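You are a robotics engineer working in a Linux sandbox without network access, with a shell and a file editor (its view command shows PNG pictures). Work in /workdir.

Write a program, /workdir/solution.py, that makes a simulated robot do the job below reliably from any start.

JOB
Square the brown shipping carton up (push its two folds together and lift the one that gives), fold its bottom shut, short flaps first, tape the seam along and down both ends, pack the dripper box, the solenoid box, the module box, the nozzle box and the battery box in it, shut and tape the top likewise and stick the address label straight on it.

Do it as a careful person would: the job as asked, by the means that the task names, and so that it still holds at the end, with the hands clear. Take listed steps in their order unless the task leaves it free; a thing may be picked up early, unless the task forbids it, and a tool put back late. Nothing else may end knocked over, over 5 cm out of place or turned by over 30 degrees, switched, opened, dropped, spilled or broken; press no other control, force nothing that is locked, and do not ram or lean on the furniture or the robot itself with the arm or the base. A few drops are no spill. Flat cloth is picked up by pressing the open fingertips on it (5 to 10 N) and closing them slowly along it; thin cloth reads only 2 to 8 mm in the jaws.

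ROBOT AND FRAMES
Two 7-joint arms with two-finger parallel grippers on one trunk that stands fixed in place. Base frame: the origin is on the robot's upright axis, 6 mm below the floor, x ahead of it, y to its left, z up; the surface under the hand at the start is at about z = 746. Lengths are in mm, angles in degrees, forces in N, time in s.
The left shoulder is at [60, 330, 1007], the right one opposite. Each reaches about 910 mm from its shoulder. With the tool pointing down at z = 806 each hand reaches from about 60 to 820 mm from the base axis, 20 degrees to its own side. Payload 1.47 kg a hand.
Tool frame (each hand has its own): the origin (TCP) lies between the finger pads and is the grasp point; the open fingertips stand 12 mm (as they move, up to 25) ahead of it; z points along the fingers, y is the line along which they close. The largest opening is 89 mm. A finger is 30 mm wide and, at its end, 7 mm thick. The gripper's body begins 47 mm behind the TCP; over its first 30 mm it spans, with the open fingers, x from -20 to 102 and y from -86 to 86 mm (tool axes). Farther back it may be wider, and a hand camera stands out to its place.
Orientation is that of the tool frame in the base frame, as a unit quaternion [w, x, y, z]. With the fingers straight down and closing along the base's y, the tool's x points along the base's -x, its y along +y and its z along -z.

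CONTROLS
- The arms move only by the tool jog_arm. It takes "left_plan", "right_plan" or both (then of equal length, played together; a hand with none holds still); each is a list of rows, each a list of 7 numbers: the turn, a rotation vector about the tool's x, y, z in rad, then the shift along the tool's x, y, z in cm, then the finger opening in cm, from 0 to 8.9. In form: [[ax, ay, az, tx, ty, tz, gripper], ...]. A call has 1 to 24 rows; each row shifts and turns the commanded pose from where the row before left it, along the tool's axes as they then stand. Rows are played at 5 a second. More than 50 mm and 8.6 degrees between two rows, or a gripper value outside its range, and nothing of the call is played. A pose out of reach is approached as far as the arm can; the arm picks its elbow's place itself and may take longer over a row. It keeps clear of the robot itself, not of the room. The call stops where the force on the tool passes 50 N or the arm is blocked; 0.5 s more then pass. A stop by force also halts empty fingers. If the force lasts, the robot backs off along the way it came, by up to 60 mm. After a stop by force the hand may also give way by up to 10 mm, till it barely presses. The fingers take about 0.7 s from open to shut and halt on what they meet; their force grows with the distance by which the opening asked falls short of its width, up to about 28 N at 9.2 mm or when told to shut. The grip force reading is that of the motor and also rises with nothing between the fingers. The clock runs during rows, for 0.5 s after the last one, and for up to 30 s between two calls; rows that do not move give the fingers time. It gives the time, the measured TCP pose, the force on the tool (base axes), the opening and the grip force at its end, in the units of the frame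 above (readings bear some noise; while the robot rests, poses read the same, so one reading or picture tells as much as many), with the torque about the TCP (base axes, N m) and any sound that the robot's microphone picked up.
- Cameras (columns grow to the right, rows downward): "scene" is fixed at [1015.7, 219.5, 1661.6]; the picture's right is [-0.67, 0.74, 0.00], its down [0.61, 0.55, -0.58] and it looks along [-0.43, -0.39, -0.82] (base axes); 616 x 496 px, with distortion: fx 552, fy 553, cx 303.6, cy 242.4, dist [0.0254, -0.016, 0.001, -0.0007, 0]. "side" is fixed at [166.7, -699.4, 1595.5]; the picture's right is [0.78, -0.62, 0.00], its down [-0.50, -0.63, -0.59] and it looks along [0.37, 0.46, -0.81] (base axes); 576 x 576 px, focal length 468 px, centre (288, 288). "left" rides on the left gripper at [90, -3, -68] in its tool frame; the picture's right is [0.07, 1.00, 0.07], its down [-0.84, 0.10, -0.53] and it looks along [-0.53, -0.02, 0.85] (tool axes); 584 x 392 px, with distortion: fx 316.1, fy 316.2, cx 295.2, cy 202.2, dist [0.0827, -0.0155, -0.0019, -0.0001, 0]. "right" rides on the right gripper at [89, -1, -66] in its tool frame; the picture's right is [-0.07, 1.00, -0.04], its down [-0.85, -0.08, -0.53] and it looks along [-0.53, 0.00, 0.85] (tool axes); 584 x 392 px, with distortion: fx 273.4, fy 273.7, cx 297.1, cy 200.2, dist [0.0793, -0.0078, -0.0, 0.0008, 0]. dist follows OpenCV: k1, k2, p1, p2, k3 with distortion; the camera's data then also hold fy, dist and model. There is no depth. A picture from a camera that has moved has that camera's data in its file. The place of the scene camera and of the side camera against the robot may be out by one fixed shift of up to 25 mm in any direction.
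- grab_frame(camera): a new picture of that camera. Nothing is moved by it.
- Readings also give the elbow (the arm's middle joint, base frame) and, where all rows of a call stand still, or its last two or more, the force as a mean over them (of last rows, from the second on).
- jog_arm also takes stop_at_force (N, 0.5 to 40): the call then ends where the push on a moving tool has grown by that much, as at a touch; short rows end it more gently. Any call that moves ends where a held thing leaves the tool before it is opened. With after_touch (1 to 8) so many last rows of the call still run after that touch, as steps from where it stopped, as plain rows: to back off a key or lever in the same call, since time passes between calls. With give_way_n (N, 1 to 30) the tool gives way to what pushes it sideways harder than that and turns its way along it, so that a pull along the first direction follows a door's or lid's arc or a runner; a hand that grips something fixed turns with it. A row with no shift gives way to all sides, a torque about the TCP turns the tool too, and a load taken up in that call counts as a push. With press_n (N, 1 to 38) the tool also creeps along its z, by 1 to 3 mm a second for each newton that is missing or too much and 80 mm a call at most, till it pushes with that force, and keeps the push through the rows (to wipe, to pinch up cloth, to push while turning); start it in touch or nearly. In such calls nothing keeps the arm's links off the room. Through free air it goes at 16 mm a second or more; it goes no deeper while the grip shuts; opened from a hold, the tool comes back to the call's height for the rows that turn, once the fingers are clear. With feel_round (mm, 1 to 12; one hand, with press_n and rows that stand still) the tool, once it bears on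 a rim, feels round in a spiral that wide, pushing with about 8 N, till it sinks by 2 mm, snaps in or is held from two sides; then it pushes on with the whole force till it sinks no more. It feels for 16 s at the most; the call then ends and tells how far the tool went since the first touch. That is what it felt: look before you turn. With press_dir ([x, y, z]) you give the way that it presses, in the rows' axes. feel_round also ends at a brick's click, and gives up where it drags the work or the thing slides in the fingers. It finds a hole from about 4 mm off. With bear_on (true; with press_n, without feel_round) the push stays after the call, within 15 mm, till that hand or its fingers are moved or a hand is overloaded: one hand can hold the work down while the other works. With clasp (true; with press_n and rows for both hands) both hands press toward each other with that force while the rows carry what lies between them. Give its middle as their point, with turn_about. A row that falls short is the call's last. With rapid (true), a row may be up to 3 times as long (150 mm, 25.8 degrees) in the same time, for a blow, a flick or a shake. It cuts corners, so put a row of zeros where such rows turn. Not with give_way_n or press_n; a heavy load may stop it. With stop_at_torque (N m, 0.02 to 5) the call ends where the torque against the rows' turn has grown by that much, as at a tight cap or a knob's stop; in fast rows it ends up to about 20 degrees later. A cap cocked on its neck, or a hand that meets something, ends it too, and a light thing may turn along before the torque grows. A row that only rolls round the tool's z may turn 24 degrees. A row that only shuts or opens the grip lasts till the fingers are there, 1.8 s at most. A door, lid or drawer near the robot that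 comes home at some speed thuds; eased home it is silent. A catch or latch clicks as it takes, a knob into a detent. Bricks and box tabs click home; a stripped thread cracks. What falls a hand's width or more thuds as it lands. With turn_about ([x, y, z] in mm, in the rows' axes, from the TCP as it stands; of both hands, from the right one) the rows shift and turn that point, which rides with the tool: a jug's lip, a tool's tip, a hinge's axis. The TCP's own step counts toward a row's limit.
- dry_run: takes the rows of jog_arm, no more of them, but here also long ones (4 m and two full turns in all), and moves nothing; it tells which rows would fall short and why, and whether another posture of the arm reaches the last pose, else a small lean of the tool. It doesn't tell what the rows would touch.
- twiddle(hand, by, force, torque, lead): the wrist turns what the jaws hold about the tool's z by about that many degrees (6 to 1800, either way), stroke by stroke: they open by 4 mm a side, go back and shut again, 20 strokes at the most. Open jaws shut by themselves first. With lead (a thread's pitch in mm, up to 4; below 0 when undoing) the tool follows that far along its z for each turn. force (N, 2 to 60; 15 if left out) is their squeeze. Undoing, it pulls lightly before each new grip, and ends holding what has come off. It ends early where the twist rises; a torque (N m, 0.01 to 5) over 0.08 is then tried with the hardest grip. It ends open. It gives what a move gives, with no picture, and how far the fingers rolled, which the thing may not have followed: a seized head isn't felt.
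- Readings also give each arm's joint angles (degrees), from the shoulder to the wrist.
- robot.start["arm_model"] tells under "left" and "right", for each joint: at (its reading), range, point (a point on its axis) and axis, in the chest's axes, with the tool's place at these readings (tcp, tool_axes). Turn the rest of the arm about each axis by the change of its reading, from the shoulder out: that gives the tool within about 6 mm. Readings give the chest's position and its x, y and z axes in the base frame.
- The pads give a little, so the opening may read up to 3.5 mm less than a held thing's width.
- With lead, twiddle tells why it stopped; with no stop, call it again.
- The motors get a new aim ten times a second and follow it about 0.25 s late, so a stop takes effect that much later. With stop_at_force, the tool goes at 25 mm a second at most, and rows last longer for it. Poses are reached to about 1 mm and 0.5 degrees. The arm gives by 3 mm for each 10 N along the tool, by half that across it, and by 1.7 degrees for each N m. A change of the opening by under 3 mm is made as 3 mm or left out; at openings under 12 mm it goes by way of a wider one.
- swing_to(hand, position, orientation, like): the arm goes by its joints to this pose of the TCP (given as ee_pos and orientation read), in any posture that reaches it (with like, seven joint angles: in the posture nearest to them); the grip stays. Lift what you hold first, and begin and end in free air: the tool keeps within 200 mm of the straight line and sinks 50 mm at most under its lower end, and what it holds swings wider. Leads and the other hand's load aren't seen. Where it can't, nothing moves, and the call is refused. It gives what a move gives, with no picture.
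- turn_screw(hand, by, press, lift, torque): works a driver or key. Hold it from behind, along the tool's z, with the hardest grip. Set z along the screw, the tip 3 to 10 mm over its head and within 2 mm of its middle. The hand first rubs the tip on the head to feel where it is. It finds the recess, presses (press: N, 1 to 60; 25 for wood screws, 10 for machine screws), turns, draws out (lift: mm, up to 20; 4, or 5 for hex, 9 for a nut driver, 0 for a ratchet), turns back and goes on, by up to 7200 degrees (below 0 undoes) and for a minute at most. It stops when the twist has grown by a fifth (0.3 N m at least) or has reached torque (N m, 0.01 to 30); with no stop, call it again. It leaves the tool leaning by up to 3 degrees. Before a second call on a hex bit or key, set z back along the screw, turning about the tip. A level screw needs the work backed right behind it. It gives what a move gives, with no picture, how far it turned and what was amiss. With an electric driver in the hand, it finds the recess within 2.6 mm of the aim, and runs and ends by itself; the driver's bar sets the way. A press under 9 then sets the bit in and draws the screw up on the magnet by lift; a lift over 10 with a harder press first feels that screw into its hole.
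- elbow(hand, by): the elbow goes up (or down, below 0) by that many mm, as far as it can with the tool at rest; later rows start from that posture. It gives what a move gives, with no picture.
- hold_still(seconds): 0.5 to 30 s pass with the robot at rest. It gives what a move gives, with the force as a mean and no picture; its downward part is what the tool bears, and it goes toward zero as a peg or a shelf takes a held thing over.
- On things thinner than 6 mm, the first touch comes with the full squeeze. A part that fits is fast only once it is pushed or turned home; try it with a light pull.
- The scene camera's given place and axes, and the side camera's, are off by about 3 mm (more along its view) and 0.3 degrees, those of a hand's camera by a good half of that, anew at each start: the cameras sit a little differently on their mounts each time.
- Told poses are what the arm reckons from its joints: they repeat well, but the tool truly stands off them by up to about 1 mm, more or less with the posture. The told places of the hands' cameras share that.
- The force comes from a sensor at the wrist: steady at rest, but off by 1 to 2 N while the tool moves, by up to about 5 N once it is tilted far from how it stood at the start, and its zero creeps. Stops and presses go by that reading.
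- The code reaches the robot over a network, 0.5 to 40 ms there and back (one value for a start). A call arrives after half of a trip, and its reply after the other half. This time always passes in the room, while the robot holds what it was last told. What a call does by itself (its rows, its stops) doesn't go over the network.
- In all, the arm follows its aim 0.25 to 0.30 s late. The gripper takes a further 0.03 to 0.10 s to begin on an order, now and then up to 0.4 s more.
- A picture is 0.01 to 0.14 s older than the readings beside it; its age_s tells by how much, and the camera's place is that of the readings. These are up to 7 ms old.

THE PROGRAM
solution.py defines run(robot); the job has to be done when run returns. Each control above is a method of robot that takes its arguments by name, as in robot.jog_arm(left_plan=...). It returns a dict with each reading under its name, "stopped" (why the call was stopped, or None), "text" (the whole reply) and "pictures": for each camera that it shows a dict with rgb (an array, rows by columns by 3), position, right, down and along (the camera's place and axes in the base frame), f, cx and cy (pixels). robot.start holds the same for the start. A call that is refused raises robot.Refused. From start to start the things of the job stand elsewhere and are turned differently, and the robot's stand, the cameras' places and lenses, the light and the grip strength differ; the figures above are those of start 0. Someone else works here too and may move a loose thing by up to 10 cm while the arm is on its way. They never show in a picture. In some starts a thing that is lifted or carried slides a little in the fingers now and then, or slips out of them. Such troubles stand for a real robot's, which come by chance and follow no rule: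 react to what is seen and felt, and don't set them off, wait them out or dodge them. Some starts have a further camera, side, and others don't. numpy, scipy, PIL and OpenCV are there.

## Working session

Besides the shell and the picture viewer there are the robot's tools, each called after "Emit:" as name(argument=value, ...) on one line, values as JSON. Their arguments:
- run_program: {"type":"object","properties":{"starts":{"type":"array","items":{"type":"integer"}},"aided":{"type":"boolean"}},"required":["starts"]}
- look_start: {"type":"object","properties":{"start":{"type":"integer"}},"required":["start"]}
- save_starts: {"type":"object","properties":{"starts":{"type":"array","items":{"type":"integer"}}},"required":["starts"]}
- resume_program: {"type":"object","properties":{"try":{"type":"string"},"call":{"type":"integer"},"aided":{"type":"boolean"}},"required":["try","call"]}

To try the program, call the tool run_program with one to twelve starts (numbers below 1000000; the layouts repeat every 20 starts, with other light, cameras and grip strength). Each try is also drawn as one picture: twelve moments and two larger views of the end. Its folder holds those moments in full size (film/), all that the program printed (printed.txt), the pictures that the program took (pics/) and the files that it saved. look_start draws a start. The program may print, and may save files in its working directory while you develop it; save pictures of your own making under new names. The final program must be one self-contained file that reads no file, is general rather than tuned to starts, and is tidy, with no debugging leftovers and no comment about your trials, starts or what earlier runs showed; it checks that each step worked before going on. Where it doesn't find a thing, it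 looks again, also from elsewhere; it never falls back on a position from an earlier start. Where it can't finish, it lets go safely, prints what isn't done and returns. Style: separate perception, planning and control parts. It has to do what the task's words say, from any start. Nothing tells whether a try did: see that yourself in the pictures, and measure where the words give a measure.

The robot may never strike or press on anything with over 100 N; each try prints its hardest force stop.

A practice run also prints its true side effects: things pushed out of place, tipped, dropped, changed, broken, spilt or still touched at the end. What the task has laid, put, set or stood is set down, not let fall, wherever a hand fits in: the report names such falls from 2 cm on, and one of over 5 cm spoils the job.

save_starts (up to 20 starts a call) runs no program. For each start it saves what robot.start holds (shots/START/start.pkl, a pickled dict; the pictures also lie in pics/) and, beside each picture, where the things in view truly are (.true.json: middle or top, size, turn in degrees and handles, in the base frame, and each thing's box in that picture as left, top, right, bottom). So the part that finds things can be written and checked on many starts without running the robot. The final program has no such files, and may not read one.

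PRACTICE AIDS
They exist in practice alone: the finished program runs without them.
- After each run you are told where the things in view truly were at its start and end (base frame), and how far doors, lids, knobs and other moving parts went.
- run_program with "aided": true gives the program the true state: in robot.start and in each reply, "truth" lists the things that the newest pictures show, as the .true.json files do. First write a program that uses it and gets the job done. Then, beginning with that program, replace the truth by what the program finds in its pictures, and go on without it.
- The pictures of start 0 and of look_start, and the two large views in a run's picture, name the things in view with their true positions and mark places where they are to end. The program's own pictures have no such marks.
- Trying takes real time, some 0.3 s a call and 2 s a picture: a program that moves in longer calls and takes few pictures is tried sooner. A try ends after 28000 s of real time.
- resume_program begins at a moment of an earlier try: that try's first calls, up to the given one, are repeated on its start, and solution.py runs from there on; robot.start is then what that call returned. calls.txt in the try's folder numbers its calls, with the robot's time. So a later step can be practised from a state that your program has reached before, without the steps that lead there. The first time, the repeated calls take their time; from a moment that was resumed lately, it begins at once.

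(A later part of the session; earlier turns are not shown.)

```bash
cd /workdir && cat parts/60_job.py parts/70_run.py
```

```text
# ======================================================================================
# THE JOB
# ======================================================================================

class Job:
    """The steps of the job. Each looks first, acts, and checks what came of it."""

    def __init__(self, hands):
        self.hands, self.scene = hands, Scene(hands.planner)
        self.lookout = Lookout(hands, self.scene)
        self.unloaded, self.gun_home = {}, None
        self.upright = set()        # the hands whose flap has not been bent yet

    def steps(self):
        return [("survey the bench", self.lookout.survey), ("square the carton", self.square),
                ("stand the carton up", self.stand_up), ("fold the bottom shut", partial(self.fold, 120, 3)),
                ("tape the bottom", self.tape), ("turn the carton over", self.turn_over),
                *[(f"pack the {name} box", partial(self.pack, name)) for name in BOX_SIZES],
                ("fold the top shut", partial(self.fold, 104, 9)), ("tape the top", self.tape),
                ("stick the label on", self.stick_label)]

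    def clear_hands(self, hands=(LEFT, RIGHT)):
        for hand in hands:
            self.hands.withdraw(hand, self.scene.level + 270)

    def insist(self, action, mend=None, hands=(LEFT, RIGHT), tries=3):
        """Do something; if it fails, take the hands clear, mend what has to be mended, and begin it anew."""
        for _ in range(tries - 1):
            try:
                return action()
            except Failed as trouble:
                print(f"trying again: {trouble}")
                self.clear_hands(hands)
                if mend:
                    mend()
        return action()

    def set_down(self, hand, pose, touch=3, early=30):
        """Lower a held thing to a pose, or till it stands a little `early`, and let go of it."""
        hands = self.hands
        if not hands.move({hand: shifted(pose, -Z * 14)}, step=10, touch=touch) or hands.pose(hand).p[2] > pose.p[2] + early:
            raise Failed(f"the {hands.loads[hand].name} does not come to stand where it should")
        hands.unload(hand)
        hands.grip(hand, pose.g)

    def put_on_bench(self, hand, pose, touch=3):
        self.hands.reach(hand, [from_above(pose)], NEAR_THINGS)
        self.set_down(hand, pose, touch, 90)
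        self.hands.move({hand: from_above(pose)[0]})

    def put_back(self, hand):
        name, source, grasp = self.hands.loads[hand]
        home = self.gun_home if name == "gun" else source
        self.put_on_bench(hand, source.relative_to(grasp).carrier(home.centre, home.R, max(grasp.g + 10, 56)), 7)

    def let_go(self):
        """Put back whatever is still held, and take the hands clear."""
        self.clear_hands()
        for hand in list(self.hands.loads):
            with contextlib.suppress(Failed):
                self.put_back(hand)

    def press_along(self, paths, force, travel, step):
        """Bear down at the start of paths, given by hand, and keep that depth along them."""
        hands = self.hands
        for hand in paths:
            hands.bear(hand, -Z, force, self.unloaded[hand], travel)
        hands.move({hand: [shifted(pose, hands.aim[hand].p - path[0].p) for pose in path[1:]]
                    for hand, path in paths.items()}, step=step)

    def tare(self, *hands):
        self.unloaded.update({hand: self.hands.force(hand) for hand in hands})

    def check_clasp(self, carton):
        if min((self.hands.force(hand) - self.unloaded[hand]) @ carton.R[:, 0] * OUTWARD[hand] for hand in OTHER) < 3.5:
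            raise Failed("the hands have no hold of the carton")

    # ---- erecting and turning the carton ----

    def put_aside(self, name):
        box = self.lookout.box(name)
        self.move_box(name, box, [(99, LEFT, (0, 0))], box.centre + Y * 330)

    def make_room_for(self, plan, wanted):
        """The choice that a plan makes. As long as its margin is scant, boxes are first moved out of the way."""
        rated = plan()
        for name in self.scene.boxes_in_the_way():
            if rated[0] < 10:
                with contextlib.suppress(Failed):
                    self.insist(partial(self.put_aside, name), self.let_go)
                self.let_go()
                rated = plan()
        return chosen([rated], wanted)

    def drag(self, flat):
        (reach, slide, leave), goal = self.make_room_for(partial(self.scene.dragging, flat), "room to square the carton")
        self.hands.approach_both(whole([reach, slide, leave]), NEAR_THINGS)
        self.hands.play(reach)
        self.tare(LEFT, RIGHT)
        self.press_along(slide.paths, 8, 20, slide.step)
        self.hands.play(leave)
        self.scene.obstacles["carton"] = goal
        self.hands.park(LEFT)

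    def open_up(self):
        hands, scene = self.hands, self.scene
        for drags_left in (3, 2, 1, 0):
            flat = self.lookout.flat_carton()
            margin, plan = scene.squaring(flat)
            if margin > 2 * drags_left:
                break
            if not drags_left:
                raise Failed("the carton does not come to lie where it can be squared")
            self.drag(flat)
        stages, tube = plan
        hands.approach_both(whole(stages), NEAR_THINGS)
        if hands.play(*stages[:2]):
            raise Failed("a finger has met something beside the fold")
        self.tare(LEFT, RIGHT)
        hands.play(stages[2])
        self.check_clasp(flat)
        hands.play(*stages[3:-1])
        hands.wait(14)
        hands.play(stages[-1])
        scene.note_carton(tube)
        if abs(self.lookout.carton(LEFT, "tube")[1]) > 14:
            raise Failed("the carton does not stay square")

    def square(self):
        self.insist(self.open_up)

    def tip(self, goal, turn):
        hands, start = self.hands, self.scene.carton
        stages = chosen([self.scene.tipping(start, goal, turn)], "room to clasp the carton")
        reach, squeeze, carry, land, release, leave = stages
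        hands.approach_both(whole(stages), NEAR_THINGS)
        if hands.play(reach):
            raise Failed("a hand has met something beside the carton")
        self.tare(LEFT, RIGHT)
        hands.play(squeeze)
        self.check_clasp(start)
        hands.play(carry, land)
        hands.move({hand: shifted(hands.aim[hand], goal.R[:, 0] * OUTWARD[hand] * 6) for hand in OTHER}, step=3)
        hands.play(release, leave)
        self.scene.note_carton(goal)

    def tip_from(self, state, goal, turn, check=None):
        """Tip the carton; if it gets away or falls back as it was, find it again."""
        scene, height = self.scene, self.scene.carton.centre[2]

        def action():
            self.tip(goal, turn)
            if check:
                check()

        def mend():
            scene.note_carton(carton_at(scene.carton.centre, height, scene.carton.yaw), state == "taped")
            self.lookout.carton(LEFT, state)

        self.insist(action, mend)

    def stand_up(self):
        place = self.make_room_for(self.scene.standing_place, "place to work on the carton")
        self.tip_from("tube", place, 90, partial(self.lookout.carton, RIGHT, "open"))

    def look_in(self):
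        self.hands.park(RIGHT)
        self.lookout.carton(LEFT, "open")

    def turn_over(self):
        lying, upright, turn = self.make_room_for(self.scene.turning, "room to turn the carton over")
        self.tip_from("taped", lying, turn)
        self.tip_from("mouth away" if turn < 0 else "mouth near", upright, turn, self.look_in)

    # ---- shutting and taping ----

    def lead_flaps(self, paths):
        """From above, lead flaps along paths, given by hand; bear down on the edges of those that stand upright."""
        hands, first = self.hands, 2
        self.tare(*paths)
        hands.move({hand: path[1] for hand, path in paths.items()}, step=8)
        if self.upright & paths.keys():
            self.press_along({hand: path[1:6] for hand, path in paths.items()}, 12, 7, 9)
            self.upright, first = self.upright - paths.keys(), 6
        hands.move({hand: path[first:] for hand, path in paths.items()}, step=9)

    def fold_short(self, crease_angle, crease_time):
        hands, flaps = self.hands, Flaps(self.scene.carton)
        paths = {hand: flaps.short(hand, crease_angle) for hand in OTHER}
        hands.approach_both(paths, NEAR_CARTON)
        self.lead_flaps(paths)
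        hands.wait(crease_time)
        hands.move({hand: flaps.off_short(hand, crease_angle) for hand in OTHER})

    def fold_long(self):
        """Fold the long flaps over the short ones. The left hand is left holding them."""
        hands, flaps, touched = self.hands, Flaps(self.scene.carton), (*NEAR_CARTON, LEFT, RIGHT)
        hands.approach(LEFT, [flaps.left_path()], touched, self.scene.taping(flaps.carton)[1])
        over, high, low, down = (flaps.across_short(above) for above in (135, 60, 15, -7))
        hands.approach(RIGHT, [[over, down, over] + flaps.near()], touched, hands.bulk(LEFT, flaps.far()))
        upright = LEFT in self.upright
        if upright:
            hands.move({RIGHT: shifted(down, Z * 65)})
            hands.move({RIGHT: down}, step=10)
        self.lead_flaps({LEFT: flaps.far()[:-3]})
        if upright:
            hands.move({RIGHT: [low, high, over]}, step=25)
        hands.move({LEFT: flaps.far()[-3:]}, step=9)
        hands.bear(LEFT, -Z, 12, self.unloaded[LEFT], 20)

        hands.move({RIGHT: flaps.near()[0]})
        self.lead_flaps({RIGHT: flaps.near()})
        hands.bear(RIGHT, -Z, 10, self.unloaded[RIGHT], 14)
        hands.move({LEFT: flaps.to_seam()}, step=15)
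        hands.bear(LEFT, -Z, 13, self.unloaded[LEFT], 22)
        hands.shift(RIGHT, Z * 70 + flaps.u * 40)
        self.scene.note_carton(flaps.carton, shut=True)
        self.lookout.carton(RIGHT, "shut")

    def find_rim(self):
        if self.upright:
            with contextlib.suppress(Failed):
                self.lookout.carton(RIGHT, "open")

    def fold(self, crease_angle, crease_time):
        for action in (partial(self.fold_short, crease_angle, crease_time), self.fold_long):
            self.upright = set(OTHER)
            self.insist(action, self.find_rim)

    def lead_gun(self, spots, away):
        hands, paths = self.hands, list(fingertip_paths(spots, unit(away)))
        path = paths[hands.approach(RIGHT, paths, ("gun",))][1:]
        self.tare(RIGHT)
        hands.move({RIGHT: shifted(path[0], Z * 5)}, step=10)
        self.press_along({RIGHT: path}, 6, 18, 6)

    def lay_gun_anew(self, gun):
        hands, hoists = self.hands, list(gun_hoists(gun))
        paths = [path + gun_landings(self.gun_home, side)[-1] for side, path in hoists] + [path for _, path in hoists]
        side, (_, grasp, *lift) = hoists[hands.approach(RIGHT, paths, ("gun", "bench")) % len(hoists)]
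        self.grip_gun(grasp)
        hands.grip(RIGHT, hands.width(RIGHT) - 4.5)
        hands.load(RIGHT, "gun", gun_balls(gun_hanging(side)))
        hands.move({RIGHT: lift}, step=14)
        landings = gun_landings(self.gun_home, side) + gun_landings(gun, -side * np.sign(gun.R[2, 2]))
        _, *descent, rest = landings[hands.approach(RIGHT, landings, ("bench",))]
        hands.move({RIGHT: descent}, step=7)
        hands.move({RIGHT: rest}, step=10, touch=11)
        hands.unload(RIGHT)
        self.scene.obstacles["gun"] = self.gun_home
        hands.grip(RIGHT, grasp.g)
        hands.shift(RIGHT, Z * 100, step=20)

    def right_gun(self, gun):
        away = at_height(gun.centre - self.hands.planner.arms[RIGHT].shoulder, 0)
        if abs(gun.R[2, 2]) < 0.5:
            self.lead_gun(gun_tipping(gun, self.lookout.hub_side(gun)), away)
        elif norm(away) > 650:
            self.lead_gun([(gun.at(20, 5, 0) + Z * 28 - unit(away) * nearer, Z) for nearer in (0, norm(away) - 585)], away)
        else:
            self.lay_gun_anew(gun)

    def approach_gun(self):
        """Bring the hand over the gun; returns the gun and the grasp. If a fall has left it lying badly, that is mended first."""
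        for _ in range(4):
            gun = self.lookout.gun()
            if gun.R[2, 2] < -0.5:
                grasps = gun_grasps(gun)
                with contextlib.suppress(NoWay):
                    return gun, grasps[self.hands.approach(RIGHT, [from_above(pose) for pose in grasps], ("gun", "bench"))]
            if not self.gun_home:
                break
            self.right_gun(gun)
        raise Failed("the tape gun does not lie so that it can be taken")

    def grip_gun(self, grasp, gun=None):
        """Go down to a grasp and close on the handle; if the gun is given, look first whether it is still there."""
        hands = self.hands
        if hands.move({RIGHT: grasp}, step=10, touch=8):
            raise Failed("the fingers have come down on the tape gun")
        if gun and norm(gun_offset(hands.look(RIGHT), gun)) > 14:
            raise Failed("the tape gun has been moved")
        if not 12 < hands.grip(RIGHT, 0) < 32:
            hands.grip(RIGHT, grasp.g)
            raise Failed("the fingers have missed the tape gun")

    def take_gun(self):
        hands, (gun, grasp) = self.hands, self.approach_gun()
        self.grip_gun(grasp, gun)
        hands.load(RIGHT, "gun", gun_balls(gun_as_held()))
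        self.gun_home = self.gun_home or gun
        hands.shift(RIGHT, Z * 12, step=3)
        hands.shift(RIGHT, Z * 100, step=25)

    def present_gun(self):
        """Bring the gun to the start of its run, and return that run for the gun as it sits in the fingers."""
        hands, carton, held = self.hands, self.scene.carton, gun_as_held()
        if RIGHT not in hands.loads:
            self.take_gun()
        hands.approach(RIGHT, [TapeRun(carton, held).path()], (*NEAR_CARTON, LEFT), hands.bulk(LEFT, [Flaps(carton).on_corner(0)]))
        _, gun, grasp = hands.loads[RIGHT]
        held, play = gun.relative_to(grasp), GUN_REST - math.degrees(math.acos(-grasp.R[2, 2]))
        along, _, droop = gun_offset(hands.look(RIGHT), held.carried_by(hands.pose(RIGHT)))
        if abs(along) > 14 or droop > play + 6.5:
            self.put_back(RIGHT)
            raise Failed("the tape gun has slid in the fingers")
        return TapeRun(carton, drooped(held, along, 0, np.clip(droop, 2.5, play)))

    def return_gun(self):
        if RIGHT in self.hands.loads:
            self.put_back(RIGHT)
        gun = self.lookout.gun()
        if self.gun_home and (norm(gun.centre - self.gun_home.centre) > 30 or angle_between(gun.R, self.gun_home.R) > 18):
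            self.take_gun()
            raise Failed("the tape gun is not back in its place")
        self.gun_home = None

    def tidy_gun(self):
        """Put the gun back. If it is out of the hand but cannot be brought to its place, the job can still go on."""
        try:
            self.insist(self.return_gun, tries=4)
        except Failed as trouble:
            if RIGHT in self.hands.loads:
                raise
            print(f"not done: put the tape gun back ({trouble})")
            self.clear_hands()

    def roll_along(self, path, push=-Z, force=8.5):
        """Lead the gun's roller along the board. The tape takes only under a firm push, so that is mended before each stretch."""
        hands = self.hands
        for before, pose in zip(path, path[1:]):
            hands.bear(RIGHT, push, force, self.unloaded[RIGHT], 12)
            hands.move({RIGHT: shifted(pose, hands.aim[RIGHT].p - before.p)}, step=7)

    def lay_tape(self):
        hands, flaps = self.hands, Flaps(self.scene.carton)
        way = self.insist(self.present_gun, hands=[RIGHT], tries=4)
        hands.bear(LEFT, -Z, 20, self.unloaded[LEFT], 16)

        hands.move({RIGHT: way.lead_in()}, step=25)
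        self.tare(RIGHT)
        hands.bear(RIGHT, way.ahead, 7, self.unloaded[RIGHT], 32)
        self.roll_along(way.climb(), way.ahead, 7.5)
        hands.move({RIGHT: way.onto_lid(way.place(hands.aim[RIGHT])[0])}, step=6)
        self.roll_along(way.first_half())

        hands.move({LEFT: flaps.to_corner()}, step=18)
        hands.bear(LEFT, -Z, 20, self.unloaded[LEFT], 26)
        self.roll_along(way.second_half())
        hands.move({RIGHT: way.round_edge(way.place(hands.aim[RIGHT])[1])}, step=7)
        self.tare(RIGHT)
        hands.bear(RIGHT, -way.ahead, 7, self.unloaded[RIGHT], 32)
        self.roll_along(way.descent(), -way.ahead, 7.5)
        hands.move({RIGHT: way.cut()}, step=20)
        hands.move({LEFT: flaps.on_corner(90)})

        self.tidy_gun()
        if not self.lookout.tape_holds():
            raise Failed("the tape does not lie along the seam and down both ends")

    def hold_shut_again(self):
        self.tidy_gun()
        self.insist(self.fold_long)

    def tape(self):
        self.insist(self.lay_tape, self.hold_shut_again)

    # ---- packing ----

    def lift_box(self, name, hand, grasp):
        hands, box = self.hands, self.scene.obstacles[name]
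        hands.reach(hand, [from_above(grasp)], NEAR_THINGS)
        hands.move({hand: shifted(grasp, Z * 50)})
        if hands.move({hand: grasp}, step=10, touch=6):
            raise Failed(f"the fingers have come down on something at the {name} box")
        if not box_lies_at(hands.look(hand), name, box, self.scene.things(name)):
            raise Failed(f"the {name} box has been moved")
        held = box.relative_to(grasp)
        if not hands.grip_gently(hand, 2 * np.abs(held.R[1]) @ held.half):
            hands.grip(hand, grasp.g)
            raise Failed(f"the fingers have missed the {name} box")
        hands.load(hand, name, np.array([[*held.at(side * held.half[0] / 2, 0, 0), 34] for side in (-1, 1)]))
        hands.shift(hand, Z * 10, step=5)
        hands.shift(hand, Z * 100, step=30)

    def move_box(self, name, box, holds, near):
        hand, grasp, pose = self.scene.relay(name, box, holds, near)
        self.lift_box(name, hand, grasp)
        self.put_on_bench(hand, pose)

    def take_box(self, name):
        """Lift a box with a grip that suits packing; one that lies awkwardly is first moved to a better place."""
        scene = self.scene
        box = self.lookout.box(name)
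        holds = scene.packing_holds(box)
        if first_good(scene.packing_grips(name, box, holds), 10)[0] < 3:
            self.move_box(name, box, holds, scene.carton.at(-250, -40, 0))
            box = self.lookout.box(name)
        self.lift_box(name, *chosen(scene.packing_grips(name, box, holds), f"way to take the {name} box", 10))

    def bring_in(self, name):
        """Set a box into the carton, unless it has slipped into it."""
        hands, scene = self.hands, self.scene
        if hands.loads:
            self.lookout.packed(next(iter(hands.loads)), scene.packed)
        elif not scene.in_carton(scene.obstacles[name]):
            self.take_box(name)
        for hand, (_, box, grasp) in list(hands.loads.items()):
            overhead, pose = chosen([scene.setting(hand, box.relative_to(grasp))], f"room for the {name} box in the carton")
            hands.reach(hand, [[overhead, pose]], NEAR_CARTON)
            self.set_down(hand, pose)
            hands.shift(hand, Z * 42, step=10)
            hands.move({hand: overhead})

    def pack(self, name):
        hands, scene = self.hands, self.scene
        self.insist(partial(self.bring_in, name), tries=5)
        del scene.obstacles[name]
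        nearest = min(OTHER, key=lambda hand: norm(hands.pose(hand).p - scene.carton.centre))
        self.insist(partial(self.lookout.packed, nearest, [name]))

    # ---- labelling ----

    def take_label(self):
        hands, label = self.hands, self.lookout.label()
        back = -label.R[:, 0]
        paths = ranked(self.scene.label_paths(self.scene.carton))
        _, before, grasp = paths[hands.reach(LEFT, paths, NEAR_LABEL)]
        hands.move({LEFT: before})
        if hands.move({LEFT: grasp}, step=10, touch=6):
            hands.move({LEFT: before})
            raise Failed("the fingers have met the label feeder")
        hands.grip(LEFT, 0)
        hands.load(LEFT, "label", np.array([(x, 0, z, 32) for x in (-25, 25) for z in (45, 95)]))
        hands.shift(LEFT, (back + Z) * 30, step=4)
        hands.shift(LEFT, back * 20 + Z * 90, step=15)
        if share([hands.look(LEFT)], "white", Block(label.at(10, 0, 0), label.R, vec(30, 40, 0)).points(8)) > 0.4:
            hands.unload(LEFT)
            raise Failed("the label has stayed on the feeder")

    def press_label(self, way, along, across=0):
        self.hands.move({RIGHT: [shifted(self.hands.aim[RIGHT], Z * 12), way.pressing(along, across, 12), way.pressing(along, across)]}, step=15)
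        self.hands.bear(RIGHT, -Z, 9, self.unloaded[RIGHT], 12)

    def stick_label(self):
        hands, scene = self.hands, self.scene
        self.insist(self.take_label, hands=[LEFT])
        flip = np.sign(hands.loads[LEFT].grasp.R[2, 1])
        ways = [Labelling(scene.carton, side, flip) for side in (-1, 1)]
        way = ways[hands.reach(LEFT, [way.path() for way in ways], NEAR_CARTON)]
        hands.approach(RIGHT, [[way.pressing(120, 0, 70), way.pressing(38), way.pressing(-38)]],
                       (*NEAR_CARTON, LEFT), hands.bulk(LEFT, way.laying()))
        self.tare(RIGHT)
        hands.move({LEFT: way.laying()}, step=8)
        self.press_label(way, 38)
        self.press_label(way, 10)
        hands.unload(LEFT)
        hands.move({LEFT: way.leaving()}, step=8)
        for along, across in ((-38, 0), (-38, 30), (0, 30), (38, 30), (38, -30), (0, -30), (-38, -30)):
            self.press_label(way, along, across)
        hands.shift(RIGHT, Z * 90)
        if not label_lies_at(self.lookout.picture(RIGHT, way.place.centre, 280), way.place):
            raise Failed("the label does not lie straight on the carton")



def run(robot):
    job = Job(Hands(robot))
    steps = job.steps()
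    for index, (_, step) in enumerate(steps):
        try:
            step()
        except (Failed, robot.Refused) as trouble:
            job.let_go()
            print(f"gave up: {trouble}")
            print("not done: " + "; ".join(name for name, _ in steps[index:]))
            return
    job.clear_hands()
    print("the carton is packed, taped and labelled")
```

```bash
cd /workdir && W=170 ./tr 078_62 112 140; echo; W=170 ./tr 078_93 126 150
```

```text
#112 t222 lay_tape.bear | r [ 508.3 -296.5 1078.2] F[ 0.2 -4. -2.7] w22.1 
#113 t222 lay_tape.bear | r [ 508.3 -295.3 1078.2] F[ 0.3 -4.2 -3. ] w22.1 
#114 t223 lay_tape.bear | r [ 507.6 -294.7 1078.2] F[ 0.4 -4.7 -2.8] w22.1 
#115 t224 roll_along.bear | r [ 507.9 -293.8 1078.2] F[ 0.5 -4.7 -3.1] w22.3 
#116 t225 roll_along.bear | r [ 508.2 -293.4 1078.1] F[ 1.3 -5.2 -4. ] w22.3 
#117 t226 roll_along.move | r [ 507.8 -293. 1089.8] F[ 0.6 -4.8 -4.1] w22.3 
#118 t226 roll_along.bear | r [ 507.5 -292.4 1090. ] F[ 1. -5.5 -3.8] w22.3 
#119 t227 roll_along.move | r [ 507. -291.9 1101.5] F[ 0.9 -5.1 -4.1] w22.3 
#120 t228 roll_along.move | r [ 507.7 -292.4 1113.5] F[ 0.8 -5.1 -4. ] w22.3 
#121 t230 lay_tape.move | r [ 504.4 -270.7 1132.1] F[ 2.2 -6.9 3.1] w24.4 
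#122 t231 roll_along.bear | r [ 504.6 -270.3 1132.1] F[ 1.9 -6.8 4.6] w24.8 
#123 t232 roll_along.move | r [ 499.6 -243.3 1135.4] F[ 0.6 -0.3 8.5] w22.1 {'heard': 'rip'}
#124 t233 roll_along.bear | r [ 499.5 -241.8 1135.5] F[0.2 0.6 6.2] w22.1 
#125 t235 roll_along.move | r [ 495.7 -219.1 1135.5] F[-0.2 -0.1 5.8] w22.1 {'heard': 'rip'}
#126 t236 roll_along.move | r [ 492.1 -195.8 1135.4] F[-0.2 0.1 5.6] w22.1 {'heard': 'rip'}
#127 t237 roll_along.move | r [ 488.4 -172.5 1135.3] F[-0.2 0.1 4.9] w22.1 {'heard': 'rip'}
#128 t240 lay_tape.move | l [539.3 -66. 942.2] F[ 0.3 0.1 -0.1] w0.0 
#129 t240 lay_tape.bear | l [539.6 -65.7 940.3] F[0. 0.4 2.6] w0.0 
#130 t241 lay_tape.bear | l [539.6 -65.6 940.1] F[-1.1 1.6 7.5] w0.0 
#131 t242 lay_tape.bear | l [540.1 -65.4 939.9] F[-2.1 3.2 13.1] w0.0 
#132 t243 lay_tape.bear | l [540.1 -65.5 939.6] F[-2.5 4.8 18.9] w0.0 
#133 t244 roll_along.move | r [ 481.6 -136.6 1135.9] F[-0.2 0.6 5.4] w22.1 {'heard': 'rip'}
#134 t246 roll_along.move | r [ 475.9 -102.6 1133.9] F[0.3 1. 5.6] w22.1 
#135 t248 roll_along.move | r [ 469.7 -68.9 1128.8] F[-0.3 0.6 5.2] w22.1 {'heard': 'rip'}
#136 t249 roll_along.move | r [ 464.6 -35.4 1121.8] F[0.4 1. 4.1] w22.1 {'heard': 'rip'}
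#137 t251 roll_along.move | r [ 459.2 -2.9 1111.9] F[0.2 0.8 4.6] w22.1 
#138 t252 roll_along.move | r [ 453.9 28.2 1100.2] F[0.6 1.2 3.3] w22.1 {'heard': 'rip'}
#139 t253 roll_along.bear | r [ 454.2 28.8 1099.8] F[0. 1.6 5.4] w22.1 
#140 t255 roll_along.move | r [ 448.6 58.4 1085.8] F[0.6 1.4 2.8] w22.1 {'heard': 'rip'}

#126 t234 roll_along.bear | r [ 501.9 -287.4 1117.4] F[ 0.5 -6.6 -3.4] w23.7 
#127 t235 roll_along.move | r [ 501.4 -287.7 1128.8] F[ 0.2 -6.1 -4.6] w23.7 {'heard': 'rip'}
#128 t237 lay_tape.move | r [ 499.2 -271.8 1145.1] F[ 1.4 -6.8 -0.2] w25.2 {'heard': 'rip'}
#129 t238 roll_along.bear | r [ 499.6 -272. 1144.3] F[ 0.4 -6.9 2.5] w25.2 
#130 t239 roll_along.bear | r [ 499.6 -272. 1144.3] F[ 0.4 -6.9 3.3] w25.6 
#131 t240 roll_along.move | r [ 495.9 -248.4 1144.2] F[ 1.9 -7.2 3.2] w30.4 
#132 t241 roll_along.move | r [ 491. -221.5 1149.3] F[-1.8 -1.7 10. ] w22.4 {'heard': 'rip'}
#133 t242 roll_along.bear | r [ 491.2 -221.8 1148.3] F[ 0.5 -0.7 4.9] w22.0 
#134 t244 roll_along.move | r [ 487.6 -197.5 1148.7] F[-0.7 -1. 5.3] w22.0 
#135 t245 roll_along.move | r [ 483.2 -174.3 1148.8] F[-0.3 -0.7 4.3] w22.0 
#136 t247 lay_tape.move | l [538.8 -67.1 960.4] F[ 1.8 -0.2 -0.2] w0.0 
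#137 t248 lay_tape.bear | l [539.3 -66.8 958.8] F[1.9 0. 2.7] w0.0 
#138 t249 lay_tape.bear | l [539.4 -66.7 958.6] F[0.8 1.4 7. ] w0.0 
#139 t250 lay_tape.bear | l [539.8 -66.6 958.4] F[ 0.1 3.2 13.2] w0.0 
#140 t250 lay_tape.bear | l [540. -66.5 958.2] F[-0.4 5.2 19.4] w0.0 
#141 t252 roll_along.move | r [ 477.6 -140. 1149.1] F[-0.4 -1. 5.3] w22.0 
#142 t253 roll_along.move | r [ 472.3 -105.6 1147.3] F[-0.2 -0.7 5.7] w22.0 
#143 t255 roll_along.move | r [ 466.4 -71. 1142.1] F[0.1 0.4 3.6] w22.0 
#144 t257 roll_along.move | r [ 462. -38.2 1134.7] F[ 0. -0.5 3.1] w22.0 {'heard': 'snap'}
#145 t258 roll_along.move | r [ 456.7 -6.1 1125.2] F[-0.6 -0.3 3.7] w22.0 
#146 t260 roll_along.move | r [ 451.5 25. 1113.7] F[-0.8 -0.1 3. ] w22.0 
#147 t261 roll_along.bear | r [ 451.5 25.8 1113.1] F[-1. 0.5 4.1] w22.0 
#148 t262 roll_along.move | r [ 446.3 55.2 1099.7] F[-0.7 -0.2 2.5] w22.0 
#149 t265 lay_tape.move | r [ 440.9 91.7 1075.4] F[-0.6 0.8 -3.6] w22.0 
#150 t266 lay_tape.bear | r [ 442. 88.6 1075.4] F[-0.7 1.1 -3.9] w22.0 
```

```bash
cd /workdir && cat parts/50_control.py parts/55_lookout.py
```

```text
# ======================================================================================
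# CONTROL
# ======================================================================================

class NoWay(Failed):
    """An arm cannot get to where it is wanted."""


Load = namedtuple("Load", "name source grasp")
Load.__doc__ = "A thing in a hand: its block as it lay, and the pose and width with which it was gripped."


class Hands:
    """Moves the two hands by poses in the base frame and keeps their readings."""

    # ahead of the base, to its left, and over the shoulder
    PARKING = {LEFT: ((410, 330, 90), (410, 230, 90), (380, 330, 330), (380, 250, 450)),
               RIGHT: ((410, -450, 90), (410, -300, 90), (280, -660, 90))}

    def __init__(self, robot):
        self.robot = robot
        self.reading = robot.start
        self.planner = MotionPlanner(robot.start)
        self.aim = {hand: opened(self.pose(hand), WIDE) for hand in OTHER}
        self.loads = {}

    def call(self, control, **arguments):
        reply = getattr(self.robot, control)(**arguments)
        if "left_ee_pos" in reply:
            self.reading = reply
        return reply

    def pose(self, hand):
        w, x, y, z = self.reading[hand + "_orientation"]
        return Pose(vec(*self.reading[hand + "_ee_pos"]), Rotation.from_quat([x, y, z, w]).as_matrix(), self.width(hand))

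    def width(self, hand):
        return float(self.reading[hand + "_width"])

    def force(self, hand):
        return vec(*self.reading[hand + "_wrist_force"])

    def joints(self, hand):
        return vec(*self.reading[hand + "_joint angles"])

    def bulk(self, hand, path=None):
        """The room that an arm takes up now, or will take up on a path."""
        q = self.joints(hand)[None]
        if path is None:
            return self.planner.bulk(hand, q, self.width(hand))
        return self.planner.bulk(hand, self.planner.arms[hand].follow(q, self.planner.rows(path))[0][0], path[-1].g)

    def view(self, picture):
        """A picture, with the parts marked that show the robot itself."""
        view = View(picture)
        for hand in OTHER:
            pose, (centres, radii, _) = self.pose(hand), self.bulk(hand)
            view.cover(block.carried_by(pose) for block in hand_blocks(pose.g))
            view.cover(Block(centres[0, i], view.axes.T, vec(1, 1, 0.5) * radii[i]) for i in range(len(Arm.ARM_RADII)))
        return view

    def look(self, camera):
        return self.view(self.call("grab_frame", camera=camera)["pictures"][camera])

    def wait(self, seconds):
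        self.call("hold_still", seconds=float(seconds))

    def resync(self, hand):
        self.aim[hand] = opened(self.pose(hand), self.aim[hand].g)

    @staticmethod
    def row(start, goal):
        twist = Rotation.from_matrix(start.R.T @ goal.R).as_rotvec()
        return [*twist.tolist(), *(start.R.T @ (goal.p - start.p) / 10).tolist(), float(goal.g) / 10]

    def load(self, hand, name, balls):
        """Note that a hand has gripped one of the obstacles; balls in the tool's frame cover it from now on."""
        self.loads[hand] = Load(name, self.planner.obstacles.pop(name), opened(self.aim[hand], self.width(hand)))
        self.planner.loads[hand] = balls

    def unload(self, hand):
        """Note that what a hand held now lies under it."""
        name, source, grasp = self.loads.pop(hand)
        now = source.relative_to(grasp).carried_by(self.pose(hand))
        self.planner.obstacles[name] = Block(at_height(now.centre, source.centre[2]), rot(Z, now.yaw - source.yaw) @ source.R, source.half)
        self.planner.loads[hand] = None

    def check(self, trouble):
        """Raise what has gone wrong in a move. Fingers that only pressed on a thing may report it lost, which is harmless."""
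        if "blocked" in trouble or "leant on" in trouble:
            self.planner.mind_wall(self.bulk(LEFT))
        lost = "left the tool" in trouble
        for hand, load in list(self.loads.items()):
            if lost and f"({OTHER[hand]} hand)" not in trouble or max(self.width(hand), 6) < load.grasp.g - 3:
                self.unload(hand)
                raise Failed(f"the {load.name} has slipped out of the fingers")
        if trouble and not lost:
            raise Failed(trouble)

    def move(self, paths, step=40.0, touch=None):
        """Play paths, given by hand, at `step` mm a row. With `touch`, stop at that force and tell so.

        A hand that carries a load keeps its grip, whatever opening the poses have.
        """
        paths = {hand: [path] if isinstance(path, Pose) else path for hand, path in paths.items()}
        for hand in paths.keys() & self.loads.keys():
            paths[hand] = [opened(pose, self.aim[hand].g) for pose in paths[hand]]
        rows = densify(self.aim, paths, step, 8)
        options = {} if touch is None else {"stop_at_force": float(touch)}
        count = len(next(iter(rows.values())))
        size = math.ceil(count / math.ceil(count / 24))
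        for first in range(0, count, size):
            part = {hand: [self.aim[hand]] + rows[hand][first:first + size] for hand in paths}
            plans = {hand + "_plan": list(map(self.row, poses, poses[1:])) for hand, poses in part.items()}
            reply = self.call("jog_arm", **plans, **options)
            self.aim.update({hand: poses[-1] for hand, poses in part.items()})
            trouble = reply["stopped"] or next((key for key in reply if "out of reach" in key or "leant on" in key), "")
            aims = dict(self.aim)
            for hand in OTHER if trouble else ():
                self.resync(hand)
            if touch and ("as much as was asked" in trouble or "force on the tool" in trouble):
                return True
            self.check(trouble)
            if trouble:
                played = first + int(re.search(r"row (\d+)", trouble)[1]) - 1
                return self.move({**aims, **{hand: rows[hand][played:] for hand in paths}}, step, touch)
        return False

    def play(self, *stages):
        """Play stages one after the other, and tell whether a touch ended them."""
        return any(self.move(stage.paths, step=stage.step, touch=stage.touch) for stage in stages)

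    def bear(self, hand, direction, force, unloaded, travel):
        """Creep till a hand pushes with a force. Unlike a stop at a touch, this keeps the other hand's push."""
        start = self.pose(hand).p
        for _ in range(16):
            missing = force - (unloaded - self.force(hand)) @ direction
            if abs(missing) < 0.2 * force:
                return
            if (self.pose(hand).p - start) @ direction > travel - 2:
                break
            self.shift(hand, direction * (3.0 if missing > 0.85 * force else np.clip(missing / 1.8, -4, 4)))
        raise Failed(f"the {hand} hand finds nothing firm to press on")

    def shift(self, hand, by, **options):
        return self.move({hand: shifted(self.aim[hand], by)}, **options)

    def grip(self, hand, opening):
        self.move({hand: [opened(self.aim[hand], opening)] * 2})
        return self.width(hand)

    def grip_gently(self, hand, width):
        """Close on a thing of about this width with some 12 N; tells whether it is there."""
        asked = width - 2
        while self.grip(hand, asked) > width - 9:
            if self.width(hand) - asked > 4:
                return self.width(hand) < width + 7
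            asked = self.width(hand) - 5.5
        return False

    def settle(self, hand, pose):
        """In free air, take out what the hand stands off a pose."""
        actual = self.pose(hand)
        if norm(actual.p - pose.p) > 1.3 or angle_between(actual.R, pose.R) > 0.6 or self.aim[hand].g != pose.g:
            self.resync(hand)
            self.move({hand: pose})

    def swing(self, hand, goal):
        """Go to a posture by the joints, in stretches short enough to be foreseen; tells whether it got there."""
        start = self.joints(hand)
        length = np.abs((goal - start) * (1, 1, 1, 1, 0.7, 0.7, 0.4)).max()
        if length < 32:
            place, turn = self.planner.arms[hand].forward(goal)[:2]
            x, y, z, w = Rotation.from_matrix(turn).as_quat().tolist()
            with contextlib.suppress(self.robot.Refused):
                reply = self.call("swing_to", hand=hand, position=place.tolist(), orientation=[w, x, y, z], like=goal.tolist())
                self.resync(hand)
                self.check(reply["stopped"] or "")
                if not reply["stopped"]:
                    return np.abs(self.joints(hand) - goal).max() < 15
        return length > 10 and self.swing(hand, (start + goal) / 2) and self.swing(hand, goal)

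    def approach(self, hand, paths, touched=(), beside=None, again=True):
        """Bring a hand through free air to the start of one of some paths, in a posture that suits all of it.

        `beside` is where the other arm will be meanwhile, if not where it is. Returns the path's index.
        """
        planner, other, start = self.planner, self.bulk(OTHER[hand]), self.joints(hand)
        beside = beside or other.padded(20)
        for index, path in enumerate(paths):
            way = planner.straight_way(hand, self.joints(hand), self.aim[hand], path, other, beside, touched)
            if way:
                self.move({hand: way}, step=45)
                self.settle(hand, path[0])
                return index
        for index, path in enumerate(paths):
            for trail in planner.best_trails(hand, path, self.joints(hand), beside, touched)[0][:4]:
                way = planner.joint_way(hand, self.joints(hand), trail[0], self.width(hand), other)
                if way and all(self.swing(hand, posture) for posture in way):
                    self.settle(hand, path[0])
                    return index
        if again and norm(self.joints(hand) - start) > 5:
            return self.approach(hand, paths, touched, beside, False)
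        raise NoWay(f"the {hand} arm finds no clear way")

    def park(self, hand, beside=None):
        """Take a hand out of the other's way, up and to its own side."""
        here, level = self.aim[hand], Z * self.planner.arms[hand].shoulder
        turns = sorted((frame(X * lean - Z, heading(yaw)) for lean in (0, 0.5, 2) for yaw in range(0, 360, 45)),
                       key=lambda R: angle_between(R, here.R))
        self.approach(hand, [[Pose(level + spot, R, here.g)] for spot in self.PARKING[hand] for R in turns[:8]], (), beside)

    def reach(self, hand, paths, touched=()):
        """Like `approach`, but the other hand is idle and makes way if it has to."""
        try:
            return self.approach(hand, paths, touched)
        except NoWay:
            bulks = (self.planner.expected_bulk(hand, path, self.joints(hand), touched) for path in paths)
            self.park(OTHER[hand], next((bulk.padded(30) for bulk in bulks if bulk), None))
            return self.approach(hand, paths, touched)

    def withdraw(self, hand, height):
        """Raise a hand straight up to a height, or as far as it gets."""
        self.resync(hand)
        with contextlib.suppress(Failed):
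            self.shift(hand, Z * max(height - self.aim[hand].p[2], 1), step=20)

    def approach_both(self, paths, touched=()):
        """Bring both hands to the starts of paths that they are to play together."""
        touched = (*touched, LEFT, RIGHT)
        for first, clear_away in ((LEFT, False), (RIGHT, False), (LEFT, True), (RIGHT, True)):
            second = OTHER[first]
            expected = self.planner.expected_bulk(second, paths[second], self.joints(second), touched)
            if expected is None:
                break
            try:
                if clear_away:
                    self.park(second)
                self.approach(first, [paths[first]], touched, expected)
                self.approach(second, [paths[second]], touched, self.bulk(first, paths[first]))
                return
            except NoWay:
                continue
        raise NoWay("the arms find no clear way")


BENCH_UNDER_SHOULDERS = 267     # a first guess, good to some cm; the height is then felt
WALL_GAP = 51                   # from the bench's left end to the wall
SURVEY_SPOTS = ((RIGHT, 510, -530), (RIGHT, 480, -180), (LEFT, 470, 190))
FURTHER_SPOTS = ((LEFT, 370, 170), (LEFT, 640, 100), (RIGHT, 640, -350), (RIGHT, 400, -620), (LEFT, 480, 320))


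class Lookout:
    """Takes the hands' cameras to the things, and keeps the scene up to date."""

    def __init__(self, hands, scene):
        self.hands, self.scene = hands, scene

    def picture(self, hand, target, reach, slant=0.0, bias=np.zeros(3)):
        """A picture of a point from above, slanting away from the shoulder at least as much as asked."""
        away = unit(at_height(target - self.hands.planner.arms[hand].shoulder, 0))
        self.hands.approach(hand, [[pose] for more in (0, 0.25, 0.6)
                                   for pose in viewing_poses(target, reach, away * (slant + more) + bias - Z, self.hands.aim[hand])])
        return self.hands.look(hand)

    def pictures(self, hand, target, reach, slant=0.0, bias=np.zeros(3)):
        """One picture of a point, then further ones from elsewhere for as long as they are wanted."""
        for farther, aside in ((0, 0 * X), (60, 0.3 * Y), (60, -0.3 * Y), (130, 0.25 * X)):
            with contextlib.suppress(NoWay):
                yield self.picture(hand, target, reach + farther, slant, bias + aside)

    def overviews(self, spots):
        for hand, x, y in spots:
            with contextlib.suppress(NoWay):
                yield self.picture(hand, vec(x, y, self.scene.level), 470, bias=X * (x - 390) / 650)

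    # ---- the whole bench ----

    def note_all(self, views):
        """Find all things in some views; returns the names of those that are not to be seen."""
        scene, level = self.scene, self.scene.level
        bench = scene.bench = find_bench(views, level)
        label, gun = find_label(views, bench), find_gun(views, level)
        found = {"carton": find_flat_carton(views, level), "gun": gun, "leaflet": find_leaflet(views, bench),
                 "label": label, "feeder": label and feeder_under(label),
                 **{name: find_box(views, name, level, [gun] if gun else []) for name in BOX_SIZES}}
        scene.obstacles.update({name: block for name, block in found.items() if block},
                               bench=bench._replace(half=bench.half + (10, 300, 0)),
                               wall=spanning((-3000, 3000), (bench.half[1] + WALL_GAP, 3000), (0, 3000), bench.centre, bench.R),
                               back=spanning((bench.half[0], 3000), (-3000, 3000), (0, 3000), bench.centre, bench.R))
        return [name for name, block in found.items() if not block]

    def feel_level(self, views):
        """The height of the bench, by a touch on a bare spot of it."""
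        hands = self.hands
        for spot in free_spots(self.scene.bench, self.scene.things(), vec(500, -100, 0), 45)[:120:4]:
            hand, patch = LEFT if spot[1] > 0 else RIGHT, Block(spot, np.eye(3), vec(30, 30, 0)).points(6)
            if norm(spot - hands.planner.arms[hand].shoulder) > 720 or share(views, "wood", patch) < 0.97:
                continue
            poses = [tip_pose(spot, R) for R in upright_turns(hands.aim[hand])]
            try:
                pose = poses[hands.approach(hand, [from_above(pose, 120) for pose in poses], ("bench",))]
            except NoWay:
                continue
            hands.move({hand: shifted(pose, Z * 35)})
            touched = hands.move({hand: shifted(pose, -Z * 35)}, step=2, touch=3)
            level = hands.pose(hand).p[2] - tip_reach(0)
            hands.shift(hand, Z * 120)
            if touched:
                return level
        raise Failed("the height of the bench cannot be felt")

    def survey(self):
        hands, scene = self.hands, self.scene
        level = scene.level = hands.planner.arms[LEFT].shoulder[2] - BENCH_UNDER_SHOULDERS
        views = [hands.look(hand) for hand in OTHER]
        end = bench_edge(views, level, np.arange(56, 125.), np.arange(250, 1000, 4.))
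        scene.obstacles.update(wall=spanning((end.distance + WALL_GAP - 10, 3000), (-3000, 3000), (0, 3000), R=rot(Z, end.yaw)),
                               bench=spanning((0, 3000), (-3000, 3000), (0, level + 110)),
                               back=spanning((620, 3000), (-3000, 3000), (0, level + 300)))
        views += self.overviews(SURVEY_SPOTS)
        self.note_all(views)
        scene.level = self.feel_level(views)
        further = self.overviews(FURTHER_SPOTS)
        while (missing := self.note_all(views)) and (view := next(further, None)):
            views.append(view)
        if set(missing) - {"leaflet"}:
            raise Failed("not to be seen: " + ", ".join(missing))

    # ---- single things ----

    def locate(self, name, find, free_hands, reach=320):
        """Look closely at a thing where it was last seen; if it is gone, look around for it."""
        def close_look(target):
            hand = min(free_hands, key=lambda hand: norm(target - self.hands.planner.arms[hand].shoulder) + 150 * OUTWARD[hand])
            if OTHER[hand] in free_hands and norm((self.hands.pose(OTHER[hand]).p - target)[:2]) < 200:
                hand = OTHER[hand]
            return next(filter(None, map(find, self.pictures(hand, target, reach))), None)

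        target = self.scene.obstacles[name].centre
        spots = [spot for spot in SURVEY_SPOTS[::-1] + FURTHER_SPOTS if spot[0] in free_hands]
        thing = close_look(target) or next(filter(None, map(find, self.overviews(spots))), None)
        if not thing:
            raise Failed(f"the {name} is not to be seen")
        if norm(thing.centre - target) > 70:
            thing = close_look(thing.centre) or thing
        self.scene.obstacles[name] = thing
        return thing

    def flat_carton(self):
        return self.locate("carton", lambda view: find_flat_carton([view], self.scene.level), [RIGHT], 430)

    def gun(self):
        def find(view):
            return next(filter(None, (find_gun([view], self.scene.level, rest) for rest in GUN_RESTS)), None)

        return self.locate("gun", find, [RIGHT], 340)

    def hub_side(self, gun):
        """The way that a standing gun's red hub faces. On the other side the plate hides half of it."""
        side = np.sign(gun.R[:, 2] @ (self.hands.planner.arms[RIGHT].shoulder - gun.centre))
        facing, ring = side * gun.R[:, 2], gun.outward(GUN_ROLL + circle(24) + side * 26 * Z)
        view = self.picture(RIGHT, ring.mean(0), 280, bias=-0.6 * facing)
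        return facing if share([view], "red", ring) > 0.75 else -facing

    def label(self):
        label = self.locate("label", lambda view: find_label([view], self.scene.bench), [LEFT], 280)
        self.scene.obstacles["feeder"] = feeder_under(label)
        return label

    def box(self, name):
        """Glare can wash out a box's colour, so it is fitted to two pictures from different sides."""
        views = []

        def find(view):
            view.cover([self.scene.obstacles["carton"]])
            views.append(view)
            return len(views) > 1 and find_box(views[-2:], name, self.scene.level, [self.scene.obstacles["gun"]])

        return self.locate(name, find, list(OTHER))

    def carton(self, hand, state):
        """Find the erect carton anew; returns the picture and the angle by which the walls are askew."""
        scene, bulk = self.scene, self.scene.obstacles["carton"]
        if state == "tube":
            views = self.pictures(hand, bulk.at(-40, 0, bulk.half[2]), 340, bias=bulk.R[:, 0] * 0.65)
        else:
            views = self.pictures(hand, bulk.at(0, 0, bulk.half[2]), 300, 0.22)
        for view in views:
            if found := fit_carton(view, state, scene.carton):
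                scene.note_carton(found[0], state in ("shut", "taped"))
                return view, found[1]
        raise Failed(f"the carton is not to be seen as it should be now ({state})")

    def packed(self, hand, names):
        """Look into the carton and note where some boxes lie in it."""
        scene, names = self.scene, list(names)
        first = self.carton(hand, "open")[0]
        floor = scene.carton.centre[2] + Packing.FLOOR
        for view in itertools.chain([first], self.pictures(hand, scene.carton.centre, 400)):
            for name in list(names):
                box = find_box([view], name, floor, [scene.obstacles["gun"]])
                if box and scene.in_carton(box):
                    scene.packed[name] = box
                    names.remove(name)
            if not names:
                return
        raise Failed(f"the {names[0]} box is not to be seen in the carton")

    def tape_holds(self):
        """Whether the flaps stay shut, with tape along the seam and down both ends."""
        view = self.carton(LEFT, "taped")[0]
        carton = self.scene.carton
        u, n = carton.R[:, 0], carton.R[:, 1]
        checks = [shows_tape(view, (carton.at(-102, 0, LID), carton.at(102, 0, LID)), n)]
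        for hand, side in OUTWARD.items():
            tab = carton.at(side * END, 0, LID - 12), carton.at(side * END, 0, LID - 34)
            with contextlib.suppress(NoWay):
                checks.append(shows_tape(self.picture(hand, tab[0], 260, bias=-side * u * 0.7), tab, n))
        return all(checks)
```

```bash
cd /workdir && sed -n '/^class TapeRun/,/^class Labelling/p' parts/40_moves.py | head -130; grep -n "^def \|^class \|^[A-Z_]* =" parts/40_moves.py
```

```text
class TapeRun:
    """The way of the gun's roller: up the right wall, along the seam and down the left wall.

    A place on it is the distance to the left of the carton's middle, the height over the lid,
    and the slope of the handle.
    """

    WALL, TAB, STEEP, SHALLOW = END + 14, -42.0, 85, 42

    def __init__(self, carton, held):
        self.carton, self.held = carton, held
        self.ahead = -carton.R[:, 0]

    def pose(self, along, up, slope):
        x = -self.ahead * cosd(slope) - Z * sind(slope)
        y = self.ahead * sind(slope) - Z * cosd(slope)
        R = np.column_stack([x, y, np.cross(x, y)])
        return self.held.carrier(self.carton.at(-along, 0, LID + up) - R @ GUN_ROLLER, R)

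    def place(self, pose):
        offset = self.held.carried_by(pose).at(*GUN_ROLLER) - self.carton.at(0, 0, LID)
        return offset @ self.ahead, offset[2]

    def lead_in(self):
        return [self.pose(-self.WALL - gap, up, self.STEEP) for gap, up in ((55, 40), (30, self.TAB), (7, self.TAB))]

    def climb(self):
        return [self.pose(-self.WALL, up, self.STEEP) for up in np.linspace(self.TAB, -6, 4)]

    def onto_lid(self, wall):
        return [self.pose(along, up, self.STEEP) for along, up in ((wall, -2), (wall + 4, 4), (wall + 12, 7), (-85, 7))]

    def first_half(self):
        return [self.pose(along, 7, self.STEEP) for along in np.linspace(-85, 10, 5)]

    def second_half(self):
        return [self.pose(*place) for place in np.linspace((10, 7, self.STEEP), (100, 7, self.SHALLOW), 8)]

    def round_edge(self, top):
        places = ((111, top), (120, top + 4), (129, top + 1), (137, top - 8), (137, -18))
        return [self.pose(along, up, self.SHALLOW) for along, up in places]

    def descent(self):
        return [self.pose(self.WALL, up, self.SHALLOW) for up in np.linspace(-18, self.TAB, 3)]

    def cut(self):
        """Raising the handle while going back over the carton draws the blade through the tape."""
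        return [self.pose(*place) for place in ((150, self.TAB, self.SHALLOW), (150, -20, self.SHALLOW), (165, 30, self.SHALLOW),
                                                (150, 70, self.STEEP), (-60, 80, self.STEEP))]

    def path(self):
        return (self.lead_in() + self.climb() + self.onto_lid(-self.WALL) + self.first_half() + self.second_half()
                + self.round_edge(4) + self.descent() + self.cut())


class Packing:
    """Where the next box goes: three into corners, one where room is left, the last onto the lowest.

    Between the raised flaps the upright hand fits only near the middle. So it reaches a corner rolled
    to one side, and sets the box down on a long edge, from which it settles flat.
    """

    FLOOR, ROOM = 6 - LID, vec(END - 10, SIDE - 10)

    def __init__(self, carton, packed):
        self.carton, self.boxes = carton, sorted(packed.values(), key=lambda box: box.half[2])
        self.support = self.boxes.pop(0) if len(packed) >= 4 else None

    def local(self, points):
        return (points - self.carton.centre) @ self.carton.R

    def spots(self, half):
        """Places for the foot of a box, each with how far it may stay short of it."""
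        if self.support:
            return [(self.local(self.support.at(0, 0, self.support.half[2])), 22)]
        taken, corner = [np.sign(self.local(box.centre)[0]) for box in self.boxes], self.ROOM[0] - half[0]
        if len(taken) == 3:
            places = itertools.product((-1, 1), (8, 22, 32, 42, 53), (corner, 40, 15))
        else:
            places = [(end, across, corner) for end in (-1, 1) for across in ((28, 40, 53) if end in taken else (53,))]
        return [(vec(end * along, side * across, self.FLOOR), 52) for end, across, along in places for side in (1, -1)]

    def setting(self, held, spot, turn):
        """The pose that brings a held box as near to a spot as the hand fits, and the box as it then comes to lie."""
        roll = rot(X, np.interp(spot[1], (-53, -33, 33, 53), (-26, -18, 18, 26)))
        from_edge = held.half * (0, np.sign(spot[1]), 1)
        centre = spot - from_edge * Y + roll @ from_edge
        pose = held.carrier(self.carton.at(*centre), self.carton.R @ roll @ rot(Z, turn), 2 * held.half[1] + 7)
        hand = self.local(pose.p + hand_points(round(pose.g)) @ pose.R.T)
        along = hand[hand[:, 2] < STANDING + 6, 0]
        back = self.carton.R[:, 0] * np.clip(0, -self.ROOM[0] - along.min(), self.ROOM[0] - along.max())
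        return shifted(pose, back), Block(self.carton.at(*spot) + Z * held.half + back, self.carton.R, held.half)

    def paths(self, held):
        """Ways down into the carton for a held box, each after a measure of how well it suits; the best first."""
        rated = []
        for (spot, slack), turn in itertools.product(self.spots(held.half), (0, 180)):
            pose, box = self.setting(held, spot, turn)
            gap = min(hand_gap([pose], self.boxes) + 3, *(other.distance(box.points(12)).min() for other in self.boxes), 10)
            overhead = pose._replace(p=at_height(pose.p, self.carton.centre[2] + STANDING + 70))
            rated.append((min(2 * gap, slack - abs(self.local(box.centre)[0] - spot[0])), [overhead, pose]))
        return sorted((pair for pair in rated if pair[0] > 0), key=score_of, reverse=True)


def box_grasp(box, turn, lean, offset):
    """A grip from above. The camera is turned against the box's length, and `offset` is a share of the way to its end."""
    x = heading(box.yaw + turn)
    length, width = box.half[1::-1] if turn % 180 else box.half[:2]
    spot = box.at(0, 0, max(5 - box.half[2], box.half[2] - 24)) + x * offset * (length - 19)
    return touching(spot, Z, leaning(x, lean), min(2 * width, WIDE))


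def with_room(grasps, neighbours):
    """Those grips for which the fingers have room, opened as far as it allows."""
    for grasp in grasps:
        tried = [opened(grasp, min(grasp.g + more, WIDE)) for more in (22, 13, 7) if grasp.g + 7 <= WIDE]
        yield from itertools.islice((pose for pose in tried if hand_gap([pose], neighbours) > 2), 1)


def pinching(point, ahead, pitch, flip):
    """The pose that holds the label by its end, so that the spot where it bends is at a point."""
    R = frame(ahead * cosd(pitch) - Z * sind(pitch), np.cross(Z, ahead) * flip)
    return tip_pose(point - R[:, 2] * (LABEL_BEND - 18), R)


def label_path(label, pitch, flip):
    """The way to a nearly level grip on the end of the label that stands out of the feeder."""
    grasp = opened(pinching(label.at(LABEL_BEND - label.half[0], 0, 0), label.R[:, 0], pitch, flip), 15 + pitch)
    return from_above(shifted(grasp, -45 * label.R[:, 0]), 60) + [grasp]

5:def whole(stages):
13:def both(pose_of, *arguments):
18:def sweep(first, last, step=10):
22:def leaning(x, lean):
27:def viewing_poses(target, reach, direction, near):
35:def upright_turns(near):
39:def room_at(points, bench, things):
45:def free_spots(bench, things, near, radius):
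53:def spread_out(places, ideal, scale, suits, most):
63:def hand_points(opening):
67:def hand_gap(poses, blocks):
73:def from_above(pose, height=110):
77:def dragged(flat, goal):
83:def dragging_stages(flat, goal, flips):
96:def fold_offsets(flat, things):
105:def squaring_stages(flat, slide, flips, offsets):
142:def tipping_stages(start, goal, level, azimuth, turn, flip):
161:def tipping_variants(start, goal, level, turn):
167:class Flaps:
241:def gun_grasps(gun):
246:def fingertip_paths(spots, away):
253:def gun_tipping(gun, hub_side):
259:def gun_hoists(gun):
272:def gun_landings(place, side):
279:def gun_hanging(side):
284:def gun_as_held():
289:def gun_balls(held):
294:class TapeRun:
349:class Packing:
398:def box_grasp(box, turn, lean, offset):
406:def with_room(grasps, neighbours):
413:def pinching(point, ahead, pitch, flip):
419:def label_path(label, pitch, flip):
425:class Labelling:
```

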